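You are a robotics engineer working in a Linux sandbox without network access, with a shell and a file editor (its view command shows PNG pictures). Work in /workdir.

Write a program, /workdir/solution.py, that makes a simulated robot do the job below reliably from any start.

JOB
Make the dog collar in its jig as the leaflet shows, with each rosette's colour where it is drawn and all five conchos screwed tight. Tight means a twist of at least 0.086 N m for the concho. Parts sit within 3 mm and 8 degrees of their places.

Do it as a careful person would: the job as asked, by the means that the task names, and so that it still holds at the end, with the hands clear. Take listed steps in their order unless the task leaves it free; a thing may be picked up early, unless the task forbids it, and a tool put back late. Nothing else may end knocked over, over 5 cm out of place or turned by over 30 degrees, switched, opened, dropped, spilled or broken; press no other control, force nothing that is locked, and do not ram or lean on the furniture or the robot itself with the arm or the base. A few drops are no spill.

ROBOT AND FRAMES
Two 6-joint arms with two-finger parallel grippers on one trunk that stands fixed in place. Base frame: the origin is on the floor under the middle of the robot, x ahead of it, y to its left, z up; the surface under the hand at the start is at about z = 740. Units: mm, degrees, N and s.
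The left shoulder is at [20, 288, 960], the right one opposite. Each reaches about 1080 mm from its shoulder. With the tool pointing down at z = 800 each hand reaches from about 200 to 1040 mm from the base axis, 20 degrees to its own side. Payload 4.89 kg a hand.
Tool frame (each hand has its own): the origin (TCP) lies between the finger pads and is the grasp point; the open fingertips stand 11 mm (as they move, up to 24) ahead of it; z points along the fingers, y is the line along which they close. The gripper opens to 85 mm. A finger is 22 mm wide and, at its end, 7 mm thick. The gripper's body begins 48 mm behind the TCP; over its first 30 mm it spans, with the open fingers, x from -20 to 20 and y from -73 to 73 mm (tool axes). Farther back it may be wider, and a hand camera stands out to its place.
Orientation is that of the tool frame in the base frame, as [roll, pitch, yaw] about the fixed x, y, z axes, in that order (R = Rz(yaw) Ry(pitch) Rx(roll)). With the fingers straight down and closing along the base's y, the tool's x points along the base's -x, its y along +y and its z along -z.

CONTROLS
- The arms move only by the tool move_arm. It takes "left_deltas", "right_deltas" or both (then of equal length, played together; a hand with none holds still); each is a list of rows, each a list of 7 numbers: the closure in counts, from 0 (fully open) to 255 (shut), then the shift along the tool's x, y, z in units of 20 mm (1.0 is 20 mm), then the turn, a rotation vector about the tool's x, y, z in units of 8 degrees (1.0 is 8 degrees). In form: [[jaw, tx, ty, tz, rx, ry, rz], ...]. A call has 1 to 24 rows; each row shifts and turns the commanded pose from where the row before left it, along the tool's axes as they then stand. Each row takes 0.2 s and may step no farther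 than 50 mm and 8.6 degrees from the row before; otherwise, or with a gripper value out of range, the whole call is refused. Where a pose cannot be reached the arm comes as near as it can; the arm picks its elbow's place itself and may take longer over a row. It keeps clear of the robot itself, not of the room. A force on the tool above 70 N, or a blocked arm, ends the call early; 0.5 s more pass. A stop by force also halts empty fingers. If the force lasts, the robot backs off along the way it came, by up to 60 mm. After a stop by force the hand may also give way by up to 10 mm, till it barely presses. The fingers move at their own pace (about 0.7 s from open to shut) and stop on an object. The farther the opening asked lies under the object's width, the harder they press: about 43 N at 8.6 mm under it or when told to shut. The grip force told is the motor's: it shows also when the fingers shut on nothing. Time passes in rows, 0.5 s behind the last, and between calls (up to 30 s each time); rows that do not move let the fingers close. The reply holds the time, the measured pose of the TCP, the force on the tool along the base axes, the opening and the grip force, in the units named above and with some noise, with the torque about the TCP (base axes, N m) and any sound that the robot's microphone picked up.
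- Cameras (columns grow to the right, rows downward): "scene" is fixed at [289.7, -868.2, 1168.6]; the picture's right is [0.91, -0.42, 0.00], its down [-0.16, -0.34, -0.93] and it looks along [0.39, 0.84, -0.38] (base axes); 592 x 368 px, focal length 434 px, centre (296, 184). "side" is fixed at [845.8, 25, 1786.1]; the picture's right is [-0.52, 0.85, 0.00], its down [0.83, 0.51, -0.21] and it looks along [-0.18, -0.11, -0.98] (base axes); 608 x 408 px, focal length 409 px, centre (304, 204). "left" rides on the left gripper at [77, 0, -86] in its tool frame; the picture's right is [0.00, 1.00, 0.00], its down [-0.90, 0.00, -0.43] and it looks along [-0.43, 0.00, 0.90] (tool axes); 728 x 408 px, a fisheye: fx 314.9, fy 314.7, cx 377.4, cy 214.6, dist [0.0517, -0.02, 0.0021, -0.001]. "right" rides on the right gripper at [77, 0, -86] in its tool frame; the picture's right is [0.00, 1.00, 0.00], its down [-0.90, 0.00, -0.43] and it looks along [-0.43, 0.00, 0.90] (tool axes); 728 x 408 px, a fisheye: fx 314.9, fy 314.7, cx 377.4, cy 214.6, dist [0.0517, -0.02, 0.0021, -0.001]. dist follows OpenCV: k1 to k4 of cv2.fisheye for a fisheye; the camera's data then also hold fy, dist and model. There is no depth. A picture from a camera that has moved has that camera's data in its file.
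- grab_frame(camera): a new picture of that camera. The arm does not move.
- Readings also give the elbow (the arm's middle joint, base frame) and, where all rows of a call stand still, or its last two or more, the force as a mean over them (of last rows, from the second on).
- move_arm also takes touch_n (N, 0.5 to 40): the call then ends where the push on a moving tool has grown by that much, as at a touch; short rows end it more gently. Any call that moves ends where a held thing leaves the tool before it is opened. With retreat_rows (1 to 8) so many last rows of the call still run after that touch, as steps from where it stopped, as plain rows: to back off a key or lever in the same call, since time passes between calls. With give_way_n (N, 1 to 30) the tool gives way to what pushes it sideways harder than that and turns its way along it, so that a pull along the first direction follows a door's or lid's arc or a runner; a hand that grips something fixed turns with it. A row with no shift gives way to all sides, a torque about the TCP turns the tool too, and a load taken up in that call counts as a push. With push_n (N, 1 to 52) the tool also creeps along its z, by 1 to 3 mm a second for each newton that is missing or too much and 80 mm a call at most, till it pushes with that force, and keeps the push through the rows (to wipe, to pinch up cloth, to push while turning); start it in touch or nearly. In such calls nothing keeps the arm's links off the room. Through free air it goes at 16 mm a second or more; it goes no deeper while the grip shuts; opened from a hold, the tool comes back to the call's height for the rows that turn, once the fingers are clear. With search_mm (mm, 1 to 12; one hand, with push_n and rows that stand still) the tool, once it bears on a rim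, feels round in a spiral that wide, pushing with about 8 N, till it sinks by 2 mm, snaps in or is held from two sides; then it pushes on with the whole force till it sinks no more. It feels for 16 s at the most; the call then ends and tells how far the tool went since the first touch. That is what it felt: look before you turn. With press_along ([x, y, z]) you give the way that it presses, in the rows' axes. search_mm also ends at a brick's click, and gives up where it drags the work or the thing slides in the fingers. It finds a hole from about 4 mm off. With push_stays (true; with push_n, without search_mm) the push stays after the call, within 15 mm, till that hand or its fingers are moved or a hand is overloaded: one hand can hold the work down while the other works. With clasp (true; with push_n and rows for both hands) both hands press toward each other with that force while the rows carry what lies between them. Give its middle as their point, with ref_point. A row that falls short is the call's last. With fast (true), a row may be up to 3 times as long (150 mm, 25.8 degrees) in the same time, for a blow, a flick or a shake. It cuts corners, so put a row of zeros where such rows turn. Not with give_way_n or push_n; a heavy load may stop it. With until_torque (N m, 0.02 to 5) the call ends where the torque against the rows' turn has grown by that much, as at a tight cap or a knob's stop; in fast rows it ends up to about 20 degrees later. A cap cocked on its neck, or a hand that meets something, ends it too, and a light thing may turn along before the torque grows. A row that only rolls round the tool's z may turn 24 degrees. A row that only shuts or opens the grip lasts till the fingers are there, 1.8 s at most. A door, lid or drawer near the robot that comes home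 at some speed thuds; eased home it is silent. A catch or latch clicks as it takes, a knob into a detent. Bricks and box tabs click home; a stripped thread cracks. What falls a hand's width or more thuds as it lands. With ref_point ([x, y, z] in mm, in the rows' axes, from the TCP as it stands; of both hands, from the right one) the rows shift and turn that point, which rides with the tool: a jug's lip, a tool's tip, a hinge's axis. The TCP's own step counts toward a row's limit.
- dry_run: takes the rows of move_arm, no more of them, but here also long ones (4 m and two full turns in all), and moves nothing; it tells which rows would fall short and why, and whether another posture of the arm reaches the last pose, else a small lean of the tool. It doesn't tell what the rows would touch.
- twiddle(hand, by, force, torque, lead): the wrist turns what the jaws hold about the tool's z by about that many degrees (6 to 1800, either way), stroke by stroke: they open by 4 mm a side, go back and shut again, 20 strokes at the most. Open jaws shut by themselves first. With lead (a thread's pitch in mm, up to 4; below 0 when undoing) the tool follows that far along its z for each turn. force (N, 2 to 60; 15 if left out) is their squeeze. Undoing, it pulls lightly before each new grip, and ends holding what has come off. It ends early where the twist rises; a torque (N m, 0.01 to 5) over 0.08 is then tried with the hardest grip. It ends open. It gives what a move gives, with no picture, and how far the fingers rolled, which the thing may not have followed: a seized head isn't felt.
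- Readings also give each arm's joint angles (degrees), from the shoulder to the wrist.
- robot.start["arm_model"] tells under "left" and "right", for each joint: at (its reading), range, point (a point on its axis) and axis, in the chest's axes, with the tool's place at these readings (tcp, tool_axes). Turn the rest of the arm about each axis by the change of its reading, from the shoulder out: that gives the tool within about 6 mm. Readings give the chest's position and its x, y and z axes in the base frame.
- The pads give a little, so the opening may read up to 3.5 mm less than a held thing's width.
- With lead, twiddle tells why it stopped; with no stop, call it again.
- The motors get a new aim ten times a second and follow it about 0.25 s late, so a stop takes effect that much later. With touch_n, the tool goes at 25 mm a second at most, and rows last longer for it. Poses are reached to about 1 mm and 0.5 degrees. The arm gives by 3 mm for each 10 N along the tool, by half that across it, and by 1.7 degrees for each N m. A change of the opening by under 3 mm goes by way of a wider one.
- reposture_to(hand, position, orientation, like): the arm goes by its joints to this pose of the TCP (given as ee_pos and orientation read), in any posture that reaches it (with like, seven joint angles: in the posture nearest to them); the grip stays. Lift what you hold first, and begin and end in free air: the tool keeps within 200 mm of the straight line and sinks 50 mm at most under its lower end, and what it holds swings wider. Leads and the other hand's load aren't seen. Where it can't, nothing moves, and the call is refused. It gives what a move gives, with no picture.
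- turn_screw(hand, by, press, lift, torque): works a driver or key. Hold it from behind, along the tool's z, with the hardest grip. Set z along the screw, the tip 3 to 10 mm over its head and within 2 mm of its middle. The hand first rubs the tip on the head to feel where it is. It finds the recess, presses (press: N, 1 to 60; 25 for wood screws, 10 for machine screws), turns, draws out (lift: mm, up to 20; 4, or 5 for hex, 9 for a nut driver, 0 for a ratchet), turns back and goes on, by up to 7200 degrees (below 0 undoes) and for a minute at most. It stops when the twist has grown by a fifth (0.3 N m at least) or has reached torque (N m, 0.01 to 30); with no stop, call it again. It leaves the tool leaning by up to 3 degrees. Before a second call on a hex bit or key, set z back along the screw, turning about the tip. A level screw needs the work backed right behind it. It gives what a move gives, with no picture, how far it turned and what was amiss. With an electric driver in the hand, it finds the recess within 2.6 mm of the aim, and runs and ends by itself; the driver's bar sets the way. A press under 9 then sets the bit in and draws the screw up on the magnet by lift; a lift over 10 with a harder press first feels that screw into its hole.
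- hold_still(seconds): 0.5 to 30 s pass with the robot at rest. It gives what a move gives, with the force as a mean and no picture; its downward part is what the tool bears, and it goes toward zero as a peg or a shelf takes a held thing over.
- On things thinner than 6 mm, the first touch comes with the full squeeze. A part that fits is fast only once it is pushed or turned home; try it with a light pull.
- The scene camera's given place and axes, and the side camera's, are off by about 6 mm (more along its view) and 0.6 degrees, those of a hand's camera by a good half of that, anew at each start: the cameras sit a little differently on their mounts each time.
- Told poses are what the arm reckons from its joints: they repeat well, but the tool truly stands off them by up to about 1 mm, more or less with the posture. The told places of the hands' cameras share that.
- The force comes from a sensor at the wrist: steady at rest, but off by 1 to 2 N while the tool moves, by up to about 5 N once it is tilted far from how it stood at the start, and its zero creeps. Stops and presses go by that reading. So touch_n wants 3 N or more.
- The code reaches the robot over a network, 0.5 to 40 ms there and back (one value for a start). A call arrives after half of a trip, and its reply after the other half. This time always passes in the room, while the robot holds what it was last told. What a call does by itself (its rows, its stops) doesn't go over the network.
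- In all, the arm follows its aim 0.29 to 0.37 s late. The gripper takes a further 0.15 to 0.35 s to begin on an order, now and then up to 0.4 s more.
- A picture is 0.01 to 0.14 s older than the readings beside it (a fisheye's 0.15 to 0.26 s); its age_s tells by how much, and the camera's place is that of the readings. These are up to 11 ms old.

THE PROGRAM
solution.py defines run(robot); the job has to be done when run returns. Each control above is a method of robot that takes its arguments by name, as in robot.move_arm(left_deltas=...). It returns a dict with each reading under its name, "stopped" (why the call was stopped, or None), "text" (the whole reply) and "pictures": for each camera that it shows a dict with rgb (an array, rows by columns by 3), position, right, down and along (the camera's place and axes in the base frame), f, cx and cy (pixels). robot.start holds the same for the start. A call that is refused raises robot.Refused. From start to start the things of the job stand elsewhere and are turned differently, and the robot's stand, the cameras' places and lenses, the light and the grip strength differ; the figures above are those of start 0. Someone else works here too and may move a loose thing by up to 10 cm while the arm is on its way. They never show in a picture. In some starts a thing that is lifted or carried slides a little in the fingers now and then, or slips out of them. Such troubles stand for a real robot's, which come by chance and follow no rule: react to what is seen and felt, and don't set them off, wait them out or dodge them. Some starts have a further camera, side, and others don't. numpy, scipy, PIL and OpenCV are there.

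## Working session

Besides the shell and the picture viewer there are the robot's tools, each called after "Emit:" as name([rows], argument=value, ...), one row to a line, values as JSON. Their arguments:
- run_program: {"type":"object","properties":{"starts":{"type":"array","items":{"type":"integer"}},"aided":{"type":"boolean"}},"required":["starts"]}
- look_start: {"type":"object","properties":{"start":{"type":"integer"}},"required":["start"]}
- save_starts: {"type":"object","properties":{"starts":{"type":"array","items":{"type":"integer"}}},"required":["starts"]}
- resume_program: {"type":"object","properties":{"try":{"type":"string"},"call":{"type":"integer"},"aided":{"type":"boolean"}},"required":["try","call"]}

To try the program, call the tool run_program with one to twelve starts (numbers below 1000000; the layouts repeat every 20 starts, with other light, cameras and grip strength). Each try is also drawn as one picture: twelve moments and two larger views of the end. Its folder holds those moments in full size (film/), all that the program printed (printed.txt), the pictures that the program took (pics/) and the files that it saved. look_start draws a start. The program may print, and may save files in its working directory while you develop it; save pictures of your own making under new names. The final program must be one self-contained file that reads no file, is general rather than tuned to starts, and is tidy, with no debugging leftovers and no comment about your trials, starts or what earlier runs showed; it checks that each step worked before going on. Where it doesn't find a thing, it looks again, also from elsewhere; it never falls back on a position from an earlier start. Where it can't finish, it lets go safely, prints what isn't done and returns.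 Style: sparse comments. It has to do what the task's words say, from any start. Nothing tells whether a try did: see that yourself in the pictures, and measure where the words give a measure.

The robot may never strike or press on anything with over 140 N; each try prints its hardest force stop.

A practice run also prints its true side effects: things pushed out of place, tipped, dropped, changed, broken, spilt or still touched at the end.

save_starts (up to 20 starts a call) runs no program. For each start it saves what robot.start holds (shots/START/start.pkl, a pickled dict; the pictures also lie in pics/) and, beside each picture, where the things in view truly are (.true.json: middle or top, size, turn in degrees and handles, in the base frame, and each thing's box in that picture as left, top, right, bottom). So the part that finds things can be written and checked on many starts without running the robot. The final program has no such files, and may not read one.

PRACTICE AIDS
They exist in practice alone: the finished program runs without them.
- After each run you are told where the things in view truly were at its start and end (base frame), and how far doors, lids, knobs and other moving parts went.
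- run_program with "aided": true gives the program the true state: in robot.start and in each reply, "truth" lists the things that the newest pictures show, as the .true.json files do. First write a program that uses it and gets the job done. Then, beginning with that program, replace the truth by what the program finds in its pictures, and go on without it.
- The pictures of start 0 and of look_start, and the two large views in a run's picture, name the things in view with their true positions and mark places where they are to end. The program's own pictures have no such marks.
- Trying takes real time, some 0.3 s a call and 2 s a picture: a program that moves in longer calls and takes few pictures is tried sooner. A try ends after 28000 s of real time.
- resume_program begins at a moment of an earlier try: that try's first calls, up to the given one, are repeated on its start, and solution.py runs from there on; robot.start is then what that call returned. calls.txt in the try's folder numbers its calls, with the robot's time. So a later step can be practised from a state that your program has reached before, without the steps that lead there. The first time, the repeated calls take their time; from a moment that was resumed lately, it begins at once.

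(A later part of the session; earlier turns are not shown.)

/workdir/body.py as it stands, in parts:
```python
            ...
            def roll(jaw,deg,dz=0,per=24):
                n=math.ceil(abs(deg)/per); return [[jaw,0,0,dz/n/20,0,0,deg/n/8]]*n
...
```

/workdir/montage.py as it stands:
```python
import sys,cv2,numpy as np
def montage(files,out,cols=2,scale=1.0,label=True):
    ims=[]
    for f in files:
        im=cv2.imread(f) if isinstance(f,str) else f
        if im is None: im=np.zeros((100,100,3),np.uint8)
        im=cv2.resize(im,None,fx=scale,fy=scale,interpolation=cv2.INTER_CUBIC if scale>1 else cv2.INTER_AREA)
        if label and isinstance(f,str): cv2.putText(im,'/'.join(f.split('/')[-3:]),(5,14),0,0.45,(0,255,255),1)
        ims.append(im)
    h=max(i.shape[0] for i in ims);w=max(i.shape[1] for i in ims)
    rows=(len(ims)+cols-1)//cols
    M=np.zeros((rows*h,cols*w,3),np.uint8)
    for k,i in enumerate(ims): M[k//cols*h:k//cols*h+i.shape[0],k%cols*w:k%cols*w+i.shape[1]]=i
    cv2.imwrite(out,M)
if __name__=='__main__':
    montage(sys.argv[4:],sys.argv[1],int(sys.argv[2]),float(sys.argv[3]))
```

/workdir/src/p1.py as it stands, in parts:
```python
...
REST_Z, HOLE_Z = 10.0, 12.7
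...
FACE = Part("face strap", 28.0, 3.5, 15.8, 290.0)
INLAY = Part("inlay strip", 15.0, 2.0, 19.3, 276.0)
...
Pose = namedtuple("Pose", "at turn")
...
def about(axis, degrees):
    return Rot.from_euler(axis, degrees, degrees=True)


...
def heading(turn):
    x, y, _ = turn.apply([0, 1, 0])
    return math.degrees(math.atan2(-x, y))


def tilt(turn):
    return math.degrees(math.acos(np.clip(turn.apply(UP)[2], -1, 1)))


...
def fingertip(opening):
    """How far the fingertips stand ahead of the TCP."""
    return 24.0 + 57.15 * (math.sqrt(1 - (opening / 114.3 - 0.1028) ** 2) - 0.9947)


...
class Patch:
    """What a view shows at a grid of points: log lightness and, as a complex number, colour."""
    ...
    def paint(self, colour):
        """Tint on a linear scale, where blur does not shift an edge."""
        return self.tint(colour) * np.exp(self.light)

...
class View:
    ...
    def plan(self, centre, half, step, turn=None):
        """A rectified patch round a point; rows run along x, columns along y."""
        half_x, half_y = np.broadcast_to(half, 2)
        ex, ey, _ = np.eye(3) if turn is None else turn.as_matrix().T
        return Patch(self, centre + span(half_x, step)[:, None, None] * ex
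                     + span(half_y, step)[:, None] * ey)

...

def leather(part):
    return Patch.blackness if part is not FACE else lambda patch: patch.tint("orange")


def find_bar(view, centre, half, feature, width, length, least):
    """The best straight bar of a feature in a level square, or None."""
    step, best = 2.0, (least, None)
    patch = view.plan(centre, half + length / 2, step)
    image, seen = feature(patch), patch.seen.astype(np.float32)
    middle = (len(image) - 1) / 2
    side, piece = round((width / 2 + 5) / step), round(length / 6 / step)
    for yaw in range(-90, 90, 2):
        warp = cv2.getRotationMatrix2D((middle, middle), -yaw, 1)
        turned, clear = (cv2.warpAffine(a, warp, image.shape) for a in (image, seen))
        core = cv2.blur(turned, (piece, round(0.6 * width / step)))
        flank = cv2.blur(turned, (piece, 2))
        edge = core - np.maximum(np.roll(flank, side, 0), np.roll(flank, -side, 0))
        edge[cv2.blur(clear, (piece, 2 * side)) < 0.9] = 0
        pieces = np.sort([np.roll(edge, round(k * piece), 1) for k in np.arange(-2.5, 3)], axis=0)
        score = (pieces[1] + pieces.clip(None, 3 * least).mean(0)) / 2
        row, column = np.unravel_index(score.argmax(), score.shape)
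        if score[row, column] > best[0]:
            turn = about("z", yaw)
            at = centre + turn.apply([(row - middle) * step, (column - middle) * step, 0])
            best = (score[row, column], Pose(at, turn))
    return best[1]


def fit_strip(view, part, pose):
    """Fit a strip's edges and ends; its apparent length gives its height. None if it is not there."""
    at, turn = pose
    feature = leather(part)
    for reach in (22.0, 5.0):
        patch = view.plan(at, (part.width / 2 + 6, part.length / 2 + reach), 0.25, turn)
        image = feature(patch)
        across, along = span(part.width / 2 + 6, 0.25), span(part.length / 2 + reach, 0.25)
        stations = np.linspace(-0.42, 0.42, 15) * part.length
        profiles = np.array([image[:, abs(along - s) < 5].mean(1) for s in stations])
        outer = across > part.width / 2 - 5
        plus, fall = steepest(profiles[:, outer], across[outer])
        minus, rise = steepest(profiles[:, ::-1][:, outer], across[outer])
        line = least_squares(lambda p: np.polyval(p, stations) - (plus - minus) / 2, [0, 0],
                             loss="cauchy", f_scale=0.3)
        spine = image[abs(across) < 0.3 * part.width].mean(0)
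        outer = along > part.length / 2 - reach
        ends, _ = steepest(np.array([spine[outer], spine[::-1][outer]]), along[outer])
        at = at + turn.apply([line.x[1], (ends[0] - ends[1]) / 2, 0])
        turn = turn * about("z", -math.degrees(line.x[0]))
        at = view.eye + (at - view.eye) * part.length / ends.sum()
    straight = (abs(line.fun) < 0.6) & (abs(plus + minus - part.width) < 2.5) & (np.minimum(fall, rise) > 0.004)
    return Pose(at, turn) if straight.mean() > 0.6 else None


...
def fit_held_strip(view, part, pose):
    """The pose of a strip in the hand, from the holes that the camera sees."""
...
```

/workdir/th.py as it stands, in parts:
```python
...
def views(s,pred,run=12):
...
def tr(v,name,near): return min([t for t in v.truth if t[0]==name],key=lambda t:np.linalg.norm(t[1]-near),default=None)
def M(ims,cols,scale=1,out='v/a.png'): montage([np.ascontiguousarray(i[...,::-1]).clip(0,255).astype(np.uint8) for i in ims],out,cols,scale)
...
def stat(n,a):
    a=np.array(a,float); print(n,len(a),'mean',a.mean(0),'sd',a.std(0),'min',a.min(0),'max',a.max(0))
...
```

```bash
cd /workdir && cat body.py && cat chk.py && cat lg.py && nproc && free -g
```

```text
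def run(robot):
    A={s:Arm(robot,s) for s in('left','right')}
    a=A['left']
    C=np.array(truth(a,'face strap')[0][0])
    park={'left':[450,560,1050],'right':[450,-500,1050]}
    log=[]; E={}
    def shot(a,tag,wait=True):
        v=a.look(wait); log.append((a.side,tag,v.pic,a.fix,a.p,a.R.as_quat(),a.opening,a.truth)); return v
    def tr(a,name,P):
        t=truth(a,name,P)
        return None if not t else (np.array(t[0])+E[a.side],t[1],t[2])
    def rel(a,name,tag):
        t=tr(a,name,a.p-[0,0,22])
        print('  ',tag,name,None if t is None else (a.R.inv().apply(t[0]-a.p).round(1),t[1],t[2]),a.opening,a.grip,int(a.rep['clock']),extra(a.rep)); return t
    cur=[None]
    def use(s):
        if cur[0]==s: return A[s]
        o='left' if s=='right' else 'right'
        A[o].go(A[o].cp+[0,0,60]); A[o].go(park[o],down()); cur[0]=s; return A[s]
    try:
      for s in('right','left'):
        a=use(s); H=calib(a,C); E[s]=H[2]-C-[0,0,0.9]; log.append((s,'cal',H,a.fix))
        a.go(C+[-10,0,50],down()); shot(a,'jig')
      post=lambda a,k: np.array([C[0]-85,C[1]+56*k,785.2])+E[a.side]
      def carry(a,name,way,R):
        for q in way:
            if not a.go(q,R):
                print('STOP',name,extra(a.rep)); shot(a,('lost',name)); rel(a,name,'lost')
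                a.go(a.cp+[0,0,60],jaw=0); shot(a,('lost',name)); print(truth(a,name)); return False
        return True
      def insert(a,tgt,R,depth):
        a.settle(tgt,R,tol=0.35,rtol=0.15 if depth>10 else 1)
        return a
      R=down(-90)
      for name,P,w,th,dep in(('face strap',C+[0,0,1.4],28,3.5,14),('inlay strip',C+[60,0,0],15,2,12)):
        P=P+E['left']
        a.go(P+[77,0,90],down(0),jaw=0); shot(a,('see',name))
        a.go(P+[0,0,60],R,jaw=counts(w+12)); shot(a,('above',name)); print(name,tr(a,name,P)[0]-P)
        g=P+[0,0,tip(w)-th-2.5]
        a.settle(g,R); a.go(jaw=255); shot(a,('gripped',name)); rel(a,name,'grip')
        r=a.R.inv().apply(P-a.p)
        tgt=post(a,0)+[0,0,tip(w)-2.5+1.5]; tgt[:2]-=R.apply(r)[:2]
        if not carry(a,name,[[*g[:2],tgt[2]+8],tgt+[21,12,8]],R): continue
        shot(a,('side',name)); rel(a,name,'side')
        a.settle(tgt,R); shot(a,('hover',name),False); rel(a,name,'hover')
        ok=a.go(a.cp-[0,0,dep],step=2,touch_n=4); print('  down',ok,a.p[2]-tgt[2],a.F)
        a.go(jaw=counts(w+10)); a.go(a.cp+[0,0,30]); a.go(post(a,0)+[77,0,50],down()); shot(a,('placed',name)); print('  placed',tr(a,name,post(a,0)))
      R=down(0)
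      for s,name,p,k in[('left','large',(-45,260),2),('left','large',(30,330),0),('left','large',(-115,330),-2),('right','large',(-45,-260),-1),('right','large',(-45,-330),1),
            ('right','small',(-115,-260),-2),('right','small',(-115,-330),2),('right','small',(30,-330),-1),('left','small',(-115,260),1),('left','small',(-45,330),0)]:
        a=use(s); w=40 if name=='large' else 30; name+=' rosette'
        P=np.array([C[0]+p[0],C[1]+p[1],761])+E[s]
        a.go(P+[0,0,65],R,jaw=counts(w+12)); shot(a,('above',name,P)); t=tr(a,name,P); print(name,k,t[0]-P)
        if np.linalg.norm(t[0]-P)>5: print('MOVED'); continue
        g=P+[0,0,tip(w)-2]
        a.go(g,step=15); a.go(jaw=255); r=a.R.inv().apply(P-a.p); print('   r',r)
        tgt=post(a,k)+[0,0,tip(w)-2+1.5]; tgt[:2]-=R.apply(r)[:2]
        if not carry(a,name,[[*g[:2],tgt[2]+6],tgt+[77,0,6]],R): continue
        shot(a,('side',name,k)); rel(a,name,'side')
        if not carry(a,name,[tgt+[0,0,3]],R): continue
        a.settle(tgt,R,tol=0.5,rtol=1); shot(a,('hover',name,k),False); rel(a,name,'hover')
        ok=a.go(a.cp-[0,0,9.5 if w==40 else 6],step=2,touch_n=4); print('  down',ok,a.p[2]-tgt[2],a.F)
        if not ok and a.p[2]>tgt[2]-4:
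            a.take(robot.move_arm(**{s+'_deltas':[[255,0,0,0,0,0,0]]*3},push_n=4,search_mm=3)); a.sync(); print('  search',a.p-tgt,extra(a.rep))
        a.go(jaw=counts(w+8)); a.go(a.cp+[0,0,25]); a.go(a.cp+[77,0,0]); shot(a,('placed',name,k)); t=tr(a,name,post(a,k)); print('  placed',t[0]-post(a,k),t[1:])
      for s in('left','right'):
        a=use(s); sg=1 if s=='left' else -1; K=[]
        for q in([-100,90],[-100,330],[110,330],[110,90]):
            a.go(C+[q[0],sg*q[1],170],down(0,0),jaw=0); shot(a,'survey')
            for t in truth(a,'concho'):
                if (t[0][1]-C[1])*sg>=0 and not(abs(t[0][0]-C[0]+85)<5 and t[0][2]>775) and all(np.linalg.norm(np.array(t[0])-k[0])>5 for k in K): K.append(t)
        print('conchos',s,[(np.array(k[0])-[*C[:2],0],k[2]) for k in K])
        if s=='left': free=[2,1,0,-1,-2]
        else: free=free[::-1]
        for P,yaw,tilt in K:
            P=E[s]+P
            a.go(P+[0,0,100],down(0),jaw=0)
            for d in([0,0,55],[77,70,55],[77,-70,55],[77,0,55]) if P[0]<C[0]+90 else ([0,0,55],):
                a.go(P+d,down(0)); shot(a,('concho',P,tilt))
            if P[0]>=C[0]+90:
                for d in (0,77):
                    Q=down(-90*sg); a.go(P+[0,0,55]-Q.apply([d,0,0]),Q); shot(a,('concho',P,tilt))
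            t=tr(a,'concho',P)
            if np.linalg.norm(t[0]-P)>3: print('MOVED',t,P); continue
            if tilt: continue
            name='concho'; k=free.pop(0); P[2]-=4.7
            a.go(P+[0,0,60],R,jaw=counts(31))
            g=P+[0,0,24+1.5]
            if not a.go(g+[0,0,4],step=6,touch_n=4) or not a.go(g,step=2,touch_n=4): print('blocked',a.p-g); a.go(a.cp+[0,0,50]); free.insert(0,k); continue
            a.go(jaw=255); r=a.R.inv().apply(P-a.p); print('concho',k,r)
            tgt=post(a,k)+[0,0,25.5+2.5]; tgt[:2]-=R.apply(r)[:2]
            if not carry(a,name,[[*g[:2],tgt[2]+10],tgt+[77,0,10]],R): continue
            shot(a,('side',name,k)); rel(a,name,'side')
            if not carry(a,name,[tgt+[0,0,3]],R): continue
            a.settle(tgt,R,tol=0.35,rtol=1); shot(a,('hover',name,k),False); rel(a,name,'hover')
            ok=a.go(a.cp-[0,0,8],step=1,touch_n=3); print('  down',ok,a.p[2]-tgt[2],a.F)
            if not ok and a.p[2]>tgt[2]-4.2:
                a.take(robot.move_arm(**{s+'_deltas':[[255,0,0,0,0,0,0]]*3},push_n=4,search_mm=3)); a.sync(); print('  search',a.p-tgt,extra(a.rep))
            a.go(jaw=counts(30)); shot(a,('set',name,k)); rel(a,name,'set')
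            def rows(r,**kw): a.take(robot.move_arm(**{s+'_deltas':[[float(v) for v in x] for x in r]},**kw))
            def roll(jaw,deg,dz=0,per=24):
                n=math.ceil(abs(deg)/per); return [[jaw,0,0,dz/n/20,0,0,deg/n/8]]*n
            a.go(post(a,k)+[0,0,-5.4+2.6+24]); soft=counts(17.5); op=counts(30); turn=130; tot=0
            rows([[soft,0,0,0,0,0,0]])
            for i in range(7):
                rows(roll(soft,turn,0.6),until_torque=0.05)
                if a.rep['stopped']: break
                tot+=turn
                rows([[op,0,0,0,0,0,0]]+roll(op,-260,-0.6)+[[op,0,0,0,0,0,0]]+[[soft,0,0,0,0,0,0]]); turn=260
            y=yaw_of(a.R); print('  turned',tot,y,extra(a.rep),a.rep[s+" joints allow a turn about the tool's z of"] if s+" joints allow a turn about the tool's z of" in a.rep else None)
            rows([[op,0,0,0,0,0,0]]+roll(op,y-40)+[[op,0,0,0,0,0,0]]*2); T0=a.T[2]
            rows([[255,0,0,0,0,0,0]]); out=[]
            for i in range(12):
                rows(roll(255,5,0,5)); out.append(round(a.T[2]-T0,2))
                if len(out)>1 and min(out[-2:])>0.15: break
            print('  torque',T0,out,a.grip)
            a.sync(); a.go(jaw=op); a.go(a.cp+[0,0,30]); a.go(a.cp+[77,0,0],R); shot(a,('placed',name,k)); print('  placed',[(t['name'][:5],t['centre'],t['yaw'],t['tilt']) for t in a.truth if np.hypot(*(np.array(t['centre'])-post(a,k))[:2])<8])
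    finally:
      pickle.dump((C,None,log),open('log.pkl','wb'))
import sys,symtable,builtins,ast
src=open(sys.argv[1]).read(); top=symtable.symtable(src,sys.argv[1],'exec')
defined={s.get_name() for s in top.get_symbols() if s.is_assigned() or s.is_imported() or s.is_namespace()}|set(dir(builtins))
used=set()
def walk(t):
    for s in t.get_symbols():
        if s.is_global() and s.is_referenced():
            used.add(s.get_name())
            if s.get_name() not in defined: print('undefined',s.get_name(),'in',t.get_name())
        if t.get_type()=='function' and s.is_local() and not s.is_referenced() and not s.is_parameter() and s.get_name()!='_' and not any(s.get_name() in [x.get_name() for x in c.get_symbols()] for c in t.get_children()): print('unused local',s.get_name(),'in',t.get_name())
    for c in t.get_children(): walk(c)
walk(top)
print('unused globals',sorted(defined-used-set(dir(builtins))-{s.get_name() for s in top.get_symbols() if s.is_referenced()}))
tree=ast.parse(src)
attrs={n.attr for n in ast.walk(tree) if isinstance(n,ast.Attribute)}
print('unused methods',[f.name for c in tree.body if isinstance(c,ast.ClassDef) for f in c.body if isinstance(f,ast.FunctionDef) and f.name not in attrs and not f.name.startswith('__')])
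import pickle,glob,numpy as np,cv2,functools
from cam import *
from montage import montage
np.set_printoptions(precision=2,suppress=True,linewidth=200)
S=(1,3,4,6,7,8,11,12,13,15,16,18)
@functools.lru_cache(2)
def L(s,run=12): return pickle.load(open(f'runs/{run:03d}_start{s}/log.pkl','rb'))
def views(s,pred,run=12):
    out=[]
    for e in L(s,run)[2]:
        if e[1]=='cal': continue
        t=e[1] if isinstance(e[1],tuple) else (e[1],)
        if not (pred(t) if callable(pred) else t[0]==pred): continue
        v=View(e[2],e[3]); v.side=e[0]; v.tag=t; v.tp=e[4]; v.tR=Rot.from_quat(e[5]); v.op=e[6]; v.truth=e[7] if len(e)>7 else None; out.append(v)
    return out
def H(s,side,run=12): return [e[2] for e in L(s,run)[2] if e[1]=='cal' and e[0]==side][0]
def M(ims,cols,scale=1,out='v/a.png'): montage([np.ascontiguousarray(i[...,::-1]) for i in ims],out,cols,scale)
2
               total        used        free      shared  buff/cache   available
Mem:               3           0           2           0           1           3
Swap:              0           0           0
```

```bash
cd /workdir && cat > t2.py <<'E'
from th import *
ims=[]
for s in (1,4,8,13):
  for v in views(s,lambda t:t[0] in('see',)):
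    ims.append(v.rgb)
M(ims[:6],2)
E
python3 t2.py; ls start0/pics
```

```text
000_left.json
000_left.png
000_right.json
000_right.png
000_scene.json
000_scene.png
000_side.json
000_side.png
```

View /workdir/v/a.png

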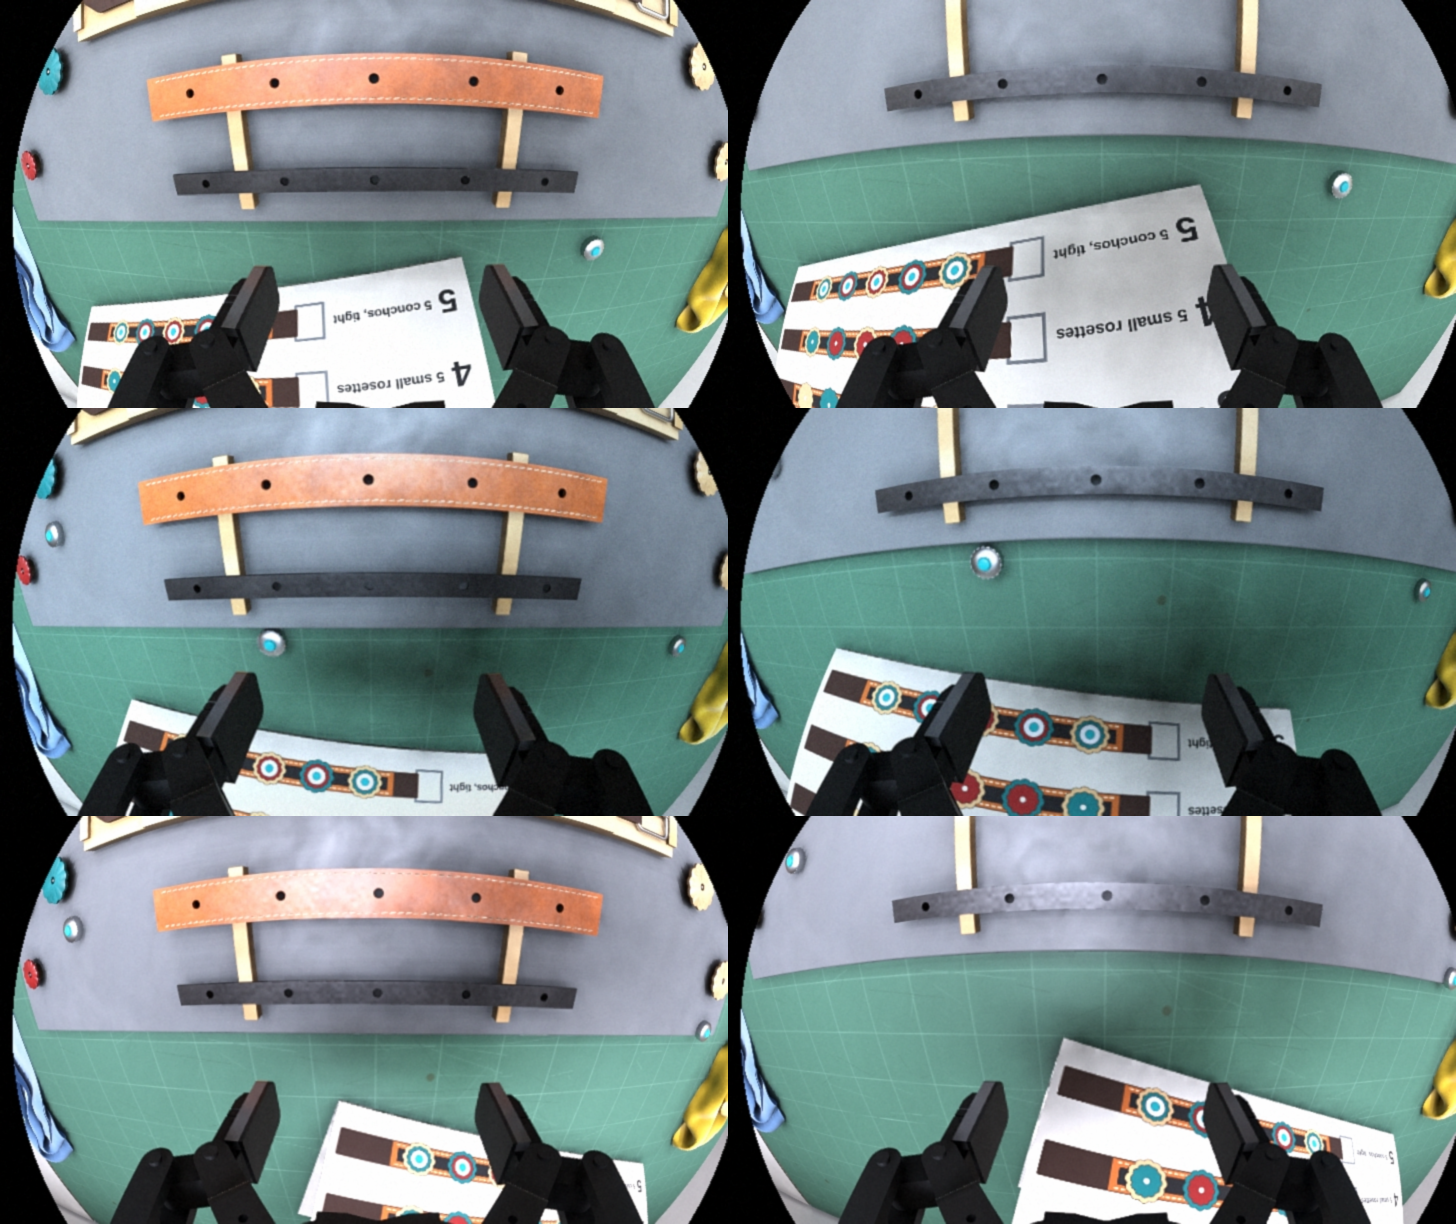

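View /workdir/start0/pics/000_side.png

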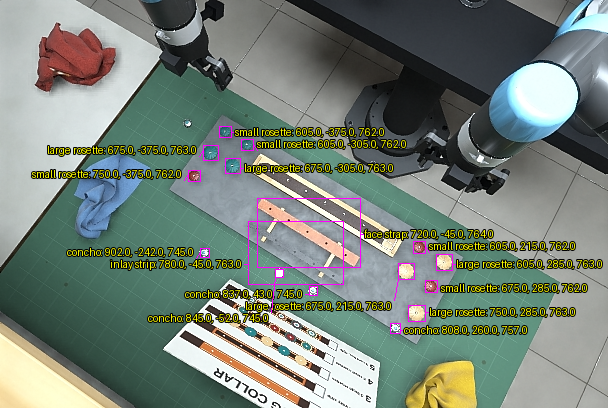

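```bash
cd /workdir && python3 - <<'E'
s=open('src/p1.py').read()
a=s.index('def leather(part):'); b=s.index('def fit_strip(')
s=s[:a]+'''def leather(part):
    return (lambda patch: patch.paint("orange") / 120) if part is FACE else Patch.blackness


def find_bar(view, centre, half, feature, width, length, least):
    """The best straight bar of a feature in a level square, or None."""
    step, best = 2.0, (least, None)
    patch = view.plan(centre, half + length / 2, step)
    image, seen = feature(patch), patch.seen.astype(np.float32)
    middle = (len(image) - 1) / 2
    side, piece = round((width / 2 + 5) / step), round(length / 6 / step)
    for yaw in range(-90, 90, 2):
        warp = cv2.getRotationMatrix2D((middle, middle), -yaw, 1)
        turned, clear = (cv2.warpAffine(a, warp, image.shape) for a in (image, seen))
        core, flank = cv2.blur(turned, (1, round(0.3 * width / step) * 2 + 1)), cv2.blur(turned, (3, 3))
        edge = (core - np.maximum(np.roll(flank, side, 0), np.roll(flank, -side, 0))).clip(0, 4 * least)
        edge[cv2.blur(clear, (3, 2 * side + 1)) < 0.9] = 0
        mean = cv2.blur(edge, (piece, 1))
        pieces = np.sort([np.roll(mean, round(k * piece), 1) for k in np.arange(-2.5, 3)], axis=0)
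        score = np.where(pieces[1] > least, cv2.blur(edge, (round(length / 2 / step) * 2 + 1, 3)), 0)
        row, column = np.unravel_index(score.argmax(), score.shape)
        if score[row, column] > best[0]:
            turn = about("z", yaw)
            at = centre + turn.apply([(row - middle) * step, (column - middle) * step, 0])
            best = (score[row, column], Pose(at, turn))
    return best[1]


'''+s[b:]
open('src/p1.py','w').write(s)
E
cat > t1.py <<'E'
from th import *
import time,collections
R=collections.defaultdict(list); ims=[]
for s in S:
  for v in views(s,lambda t:t[0] in('see','placed','above','jig') and (len(t)==1 or 'st' in t[1])):
    t=v.tag
    for part,c in ((FACE,[85,0,REST_Z+1.75]),(INLAY,[145,0,REST_Z+1])) if t[0]!='placed' else ((FACE,[0,0,FACE.seat+1.75]),) if 'face' in t[1] else ((INLAY,[0,0,INLAY.seat+1]),):
        if part is FACE and t[0]!='placed' and len(t)>1 and 'inlay' in t[1]: continue
        if t[0]=='above': continue
        c=np.array(c,float)
        t0=time.time(); b=find_bar(v,c+[15,20,0],100,leather(part),part.width,part.length,0.06); dt=time.time()-t0
        f=b and fit_strip(v,part,b)
        if not f: print(s,t,part.name,'fail',b and b.at); continue
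        if s==13 and t[0]=='placed': print(s,t,f.at); continue
        R[(t,part.name)].append([*(f.at-c),heading(f.turn),*(b.at-c)[:2],dt])
for k,a in R.items(): stat(k,a)
E
python3 t1.py
```

```text
1 ('jig',) inlay strip fail [66.  2. 11.]
1 ('see', 'inlay strip') inlay strip fail [148.   2.  11.]
1 ('jig',) inlay strip fail [66.  0. 11.]
3 ('jig',) inlay strip fail [66.  2. 11.]
3 ('see', 'inlay strip') inlay strip fail [148.   0.  11.]
3 ('jig',) inlay strip fail [66. -2. 11.]
4 ('jig',) inlay strip fail [66.  4. 11.]
4 ('see', 'inlay strip') inlay strip fail [150.   0.  11.]
6 ('jig',) inlay strip fail [66.  2. 11.]
6 ('placed', 'face strap') face strap fail [ 1.   -2.   17.55]
6 ('see', 'inlay strip') inlay strip fail [148.   0.  11.]
6 ('jig',) inlay strip fail [66. -2. 11.]
7 ('jig',) inlay strip fail [66.  4. 11.]
7 ('see', 'inlay strip') inlay strip fail [148.   0.  11.]
8 ('jig',) inlay strip fail [66.  0. 11.]
8 ('see', 'inlay strip') inlay strip fail [150.07  47.37  11.  ]
8 ('jig',) inlay strip fail [66.  2. 11.]
11 ('jig',) inlay strip fail [66.  0. 11.]
11 ('see', 'inlay strip') inlay strip fail [306.04  79.09  11.  ]
11 ('jig',) inlay strip fail [66.  4. 11.]
12 ('jig',) inlay strip fail [66.  0. 11.]
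12 ('see', 'inlay strip') inlay strip fail [148.   0.  11.]
12 ('jig',) inlay strip fail [66. -2. 11.]
13 ('jig',) inlay strip fail [66.  0. 11.]
13 ('placed', 'face strap') [21.29 -0.01 18.34]
13 ('see', 'inlay strip') inlay strip fail [148.   0.  11.]
13 ('placed', 'inlay strip') inlay strip fail [ 9.   0.  20.3]
13 ('jig',) inlay strip fail [66.  0. 11.]
15 ('jig',) inlay strip fail [66. -2. 11.]
15 ('see', 'inlay strip') inlay strip fail [146.   0.  11.]
15 ('jig',) inlay strip fail [64.  4. 11.]
16 ('jig',) inlay strip fail [66. -2. 11.]
16 ('see', 'inlay strip') inlay strip fail [148.   0.  11.]
16 ('jig',) inlay strip fail [66.  2. 11.]
18 ('jig',) inlay strip fail [66.  0. 11.]
18 ('see', 'inlay strip') inlay strip fail [148.  -4.  11.]
18 ('jig',) inlay strip fail [66.  4. 11.]
(('jig',), 'face strap') 24 mean [-0.33  0.44  0.85 -0.01 -2.17 -0.33  0.36] sd [0.22 0.5  0.27 0.13 0.99 1.37 0.03] min [-0.82 -0.39  0.46 -0.28 -3.   -2.    0.3 ] max [ 0.11  1.36  1.41  0.23 -1.    2.    0.43]
(('see', 'face strap'), 'face strap') 12 mean [ 0.16  0.19  0.48  0.03 -0.33 -0.33  0.35] sd [0.18 0.32 0.26 0.1  0.94 0.75 0.03] min [-0.25 -0.25 -0.   -0.11 -1.   -2.    0.31] max [0.41 0.99 1.08 0.19 1.   0.   0.4 ]
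(('see', 'face strap'), 'inlay strip') 12 mean [-0.27  0.26 -0.28 -0.01 -0.83  0.17  0.34] sd [0.18 0.34 0.24 0.14 0.55 0.55 0.03] min [-0.51 -0.25 -0.82 -0.21 -1.    0.    0.31] max [0.04 1.13 0.   0.31 1.   2.   0.39]
(('placed', 'face strap'), 'face strap') 10 mean [-0.46 -0.24  1.34  0.11 -0.12 -1.85  0.35] sd [0.88 0.53 0.29 0.15 1.3  0.64 0.02] min [-1.22 -1.13  0.92 -0.06 -1.   -2.54  0.33] max [1.33 0.72 1.95 0.5  3.   0.   0.38]
(('placed', 'inlay strip'), 'inlay strip') 11 mean [-0.12  0.42 -0.14 -0.   -0.27  0.36  0.35] sd [0.68 0.56 0.24 0.14 1.29 0.77 0.03] min [-1.08 -0.37 -0.54 -0.18 -1.    0.    0.3 ] max [1.05 1.5  0.26 0.21 3.   2.   0.4 ]
(('jig',), 'inlay strip') 2 mean [-77.47   3.87  -6.88   0.19 -81.    -2.     0.34] sd [1.47 1.29 1.7  0.08 0.   0.   0.02] min [-78.93   2.58  -8.58   0.11 -81.    -2.     0.31] max [-76.     5.15  -5.17   0.27 -81.    -2.     0.36]
```

```bash
cd /workdir && sed -i 's/(np.minimum(fall, rise) > 0.004)/(np.minimum(fall, rise) > 0.015)/' src/p1.py && python3 t1.py | grep -v "('jig',) inlay" | grep -v "('see', 'inlay strip') inlay strip fail" ; cat > t3.py <<'E'
from th import *
import time,collections
R=collections.defaultdict(list); ims=[]
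for s in S:
  for v in views(s,lambda t:t[0] in('gripped','side','hover') and 'st' in t[1]):
    t=v.tag; part=FACE if 'face' in t[1] else INLAY
    g=v.tool.at+[0,0,-(fingertip(part.width)-2.5-part.thick)]
    T=tr(v,t[1],g)
    if t[0]=='side' and s in(1,4,8): ims.append(v.rgb)
    f=fit_held_strip(v,part,Pose(g,about('z',heading(v.tool.turn)+90)))
    if not f: print(s,t,'fail'); continue
    R[t].append([*(f.at-g),heading(f.turn),tilt(f.turn),*((f.at-T[1]) if T else [np.nan]*3)])
for k,a in R.items(): stat(k,a)
M(ims,2)
E
python3 t3.py
```

```text
6 ('placed', 'face strap') face strap fail [ 1.   -2.   17.55]
13 ('placed', 'face strap') [21.29 -0.01 18.34]
13 ('placed', 'inlay strip') inlay strip fail [ 9.   0.  20.3]
(('jig',), 'face strap') 24 mean [-0.33  0.44  0.85 -0.01 -2.17 -0.33  0.3 ] sd [0.22 0.5  0.27 0.13 0.99 1.37 0.02] min [-0.82 -0.39  0.46 -0.28 -3.   -2.    0.27] max [ 0.11  1.36  1.41  0.23 -1.    2.    0.35]
(('see', 'face strap'), 'face strap') 12 mean [ 0.16  0.19  0.48  0.03 -0.33 -0.33  0.3 ] sd [0.18 0.32 0.26 0.1  0.94 0.75 0.02] min [-0.25 -0.25 -0.   -0.11 -1.   -2.    0.28] max [0.41 0.99 1.08 0.19 1.   0.   0.34]
(('see', 'face strap'), 'inlay strip') 12 mean [-0.27  0.26 -0.28 -0.01 -0.83  0.17  0.29] sd [0.18 0.34 0.24 0.14 0.55 0.55 0.01] min [-0.51 -0.25 -0.82 -0.21 -1.    0.    0.27] max [0.04 1.13 0.   0.31 1.   2.   0.3 ]
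(('placed', 'face strap'), 'face strap') 10 mean [-0.46 -0.24  1.34  0.11 -0.12 -1.85  0.31] sd [0.88 0.53 0.29 0.15 1.3  0.64 0.02] min [-1.22 -1.13  0.92 -0.06 -1.   -2.54  0.28] max [1.33 0.72 1.95 0.5  3.   0.   0.35]
(('placed', 'inlay strip'), 'inlay strip') 11 mean [-0.12  0.42 -0.14 -0.   -0.27  0.36  0.29] sd [0.68 0.56 0.24 0.14 1.29 0.77 0.03] min [-1.08 -0.37 -0.54 -0.18 -1.    0.    0.26] max [1.05 1.5  0.26 0.21 3.   2.   0.35]
1 ('gripped', 'inlay strip') fail
1 ('hover', 'inlay strip') fail
3 ('gripped', 'face strap') fail
3 ('hover', 'face strap') fail
3 ('gripped', 'inlay strip') fail
3 ('hover', 'inlay strip') fail
4 ('gripped', 'face strap') fail
4 ('hover', 'face strap') fail
4 ('gripped', 'inlay strip') fail
4 ('hover', 'inlay strip') fail
6 ('gripped', 'inlay strip') fail
6 ('hover', 'inlay strip') fail
7 ('gripped', 'inlay strip') fail
7 ('side', 'inlay strip') fail
7 ('hover', 'inlay strip') fail
8 ('gripped', 'inlay strip') fail
8 ('side', 'inlay strip') fail
8 ('hover', 'inlay strip') fail
11 ('gripped', 'inlay strip') fail
11 ('side', 'inlay strip') fail
11 ('hover', 'inlay strip') fail
12 ('gripped', 'inlay strip') fail
12 ('hover', 'inlay strip') fail
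13 ('gripped', 'inlay strip') fail
13 ('side', 'inlay strip') fail
13 ('hover', 'inlay strip') fail
15 ('gripped', 'inlay strip') fail
15 ('side', 'inlay strip') fail
15 ('hover', 'inlay strip') fail
16 ('gripped', 'inlay strip') fail
16 ('side', 'inlay strip') fail
16 ('hover', 'inlay strip') fail
18 ('gripped', 'inlay strip') fail
18 ('side', 'inlay strip') fail
18 ('hover', 'inlay strip') fail
('gripped', 'face strap') 10 mean [-0.12  0.16 -0.1   0.01  0.18  0.05  0.39  1.14] sd [0.2  0.91 0.1  0.18 0.11 0.37 0.41 0.26] min [-0.3  -1.26 -0.28 -0.22  0.02 -0.6  -0.11  0.68] max [0.27 2.11 0.1  0.37 0.39 0.48 1.41 1.58]
('side', 'face strap') 12 mean [-0.16  0.1  -0.1  -0.02  0.31 -0.02  0.2   1.4 ] sd [0.12 1.02 0.3  0.14 0.25 0.37 0.41 0.53] min [-0.37 -1.58 -0.44 -0.21  0.05 -0.67 -0.93  0.68] max [0.08 2.31 0.77 0.2  1.07 0.51 0.95 2.52]
('hover', 'face strap') 10 mean [-0.21 -0.2  -0.87  0.12  0.46 -0.09  0.06  0.66] sd [0.18 0.69 1.31 0.19 0.54 0.38 0.52 0.99] min [-0.55 -1.47 -3.56 -0.26  0.06 -0.77 -1.08 -1.39] max [ 0.04  0.7  -0.03  0.43  1.67  0.65  0.8   1.75]
('side', 'inlay strip') 5 mean [-0.19  0.02 -1.51  2.41  0.6   0.01 -0.37 -0.48] sd [0.16 1.06 1.53 4.73 0.62 0.27 0.93 1.48] min [-0.4  -0.78 -4.27 -0.1   0.15 -0.38 -1.88 -3.23] max [ 0.01  2.08 -0.38 11.86  1.82  0.47  0.82  0.97]
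```

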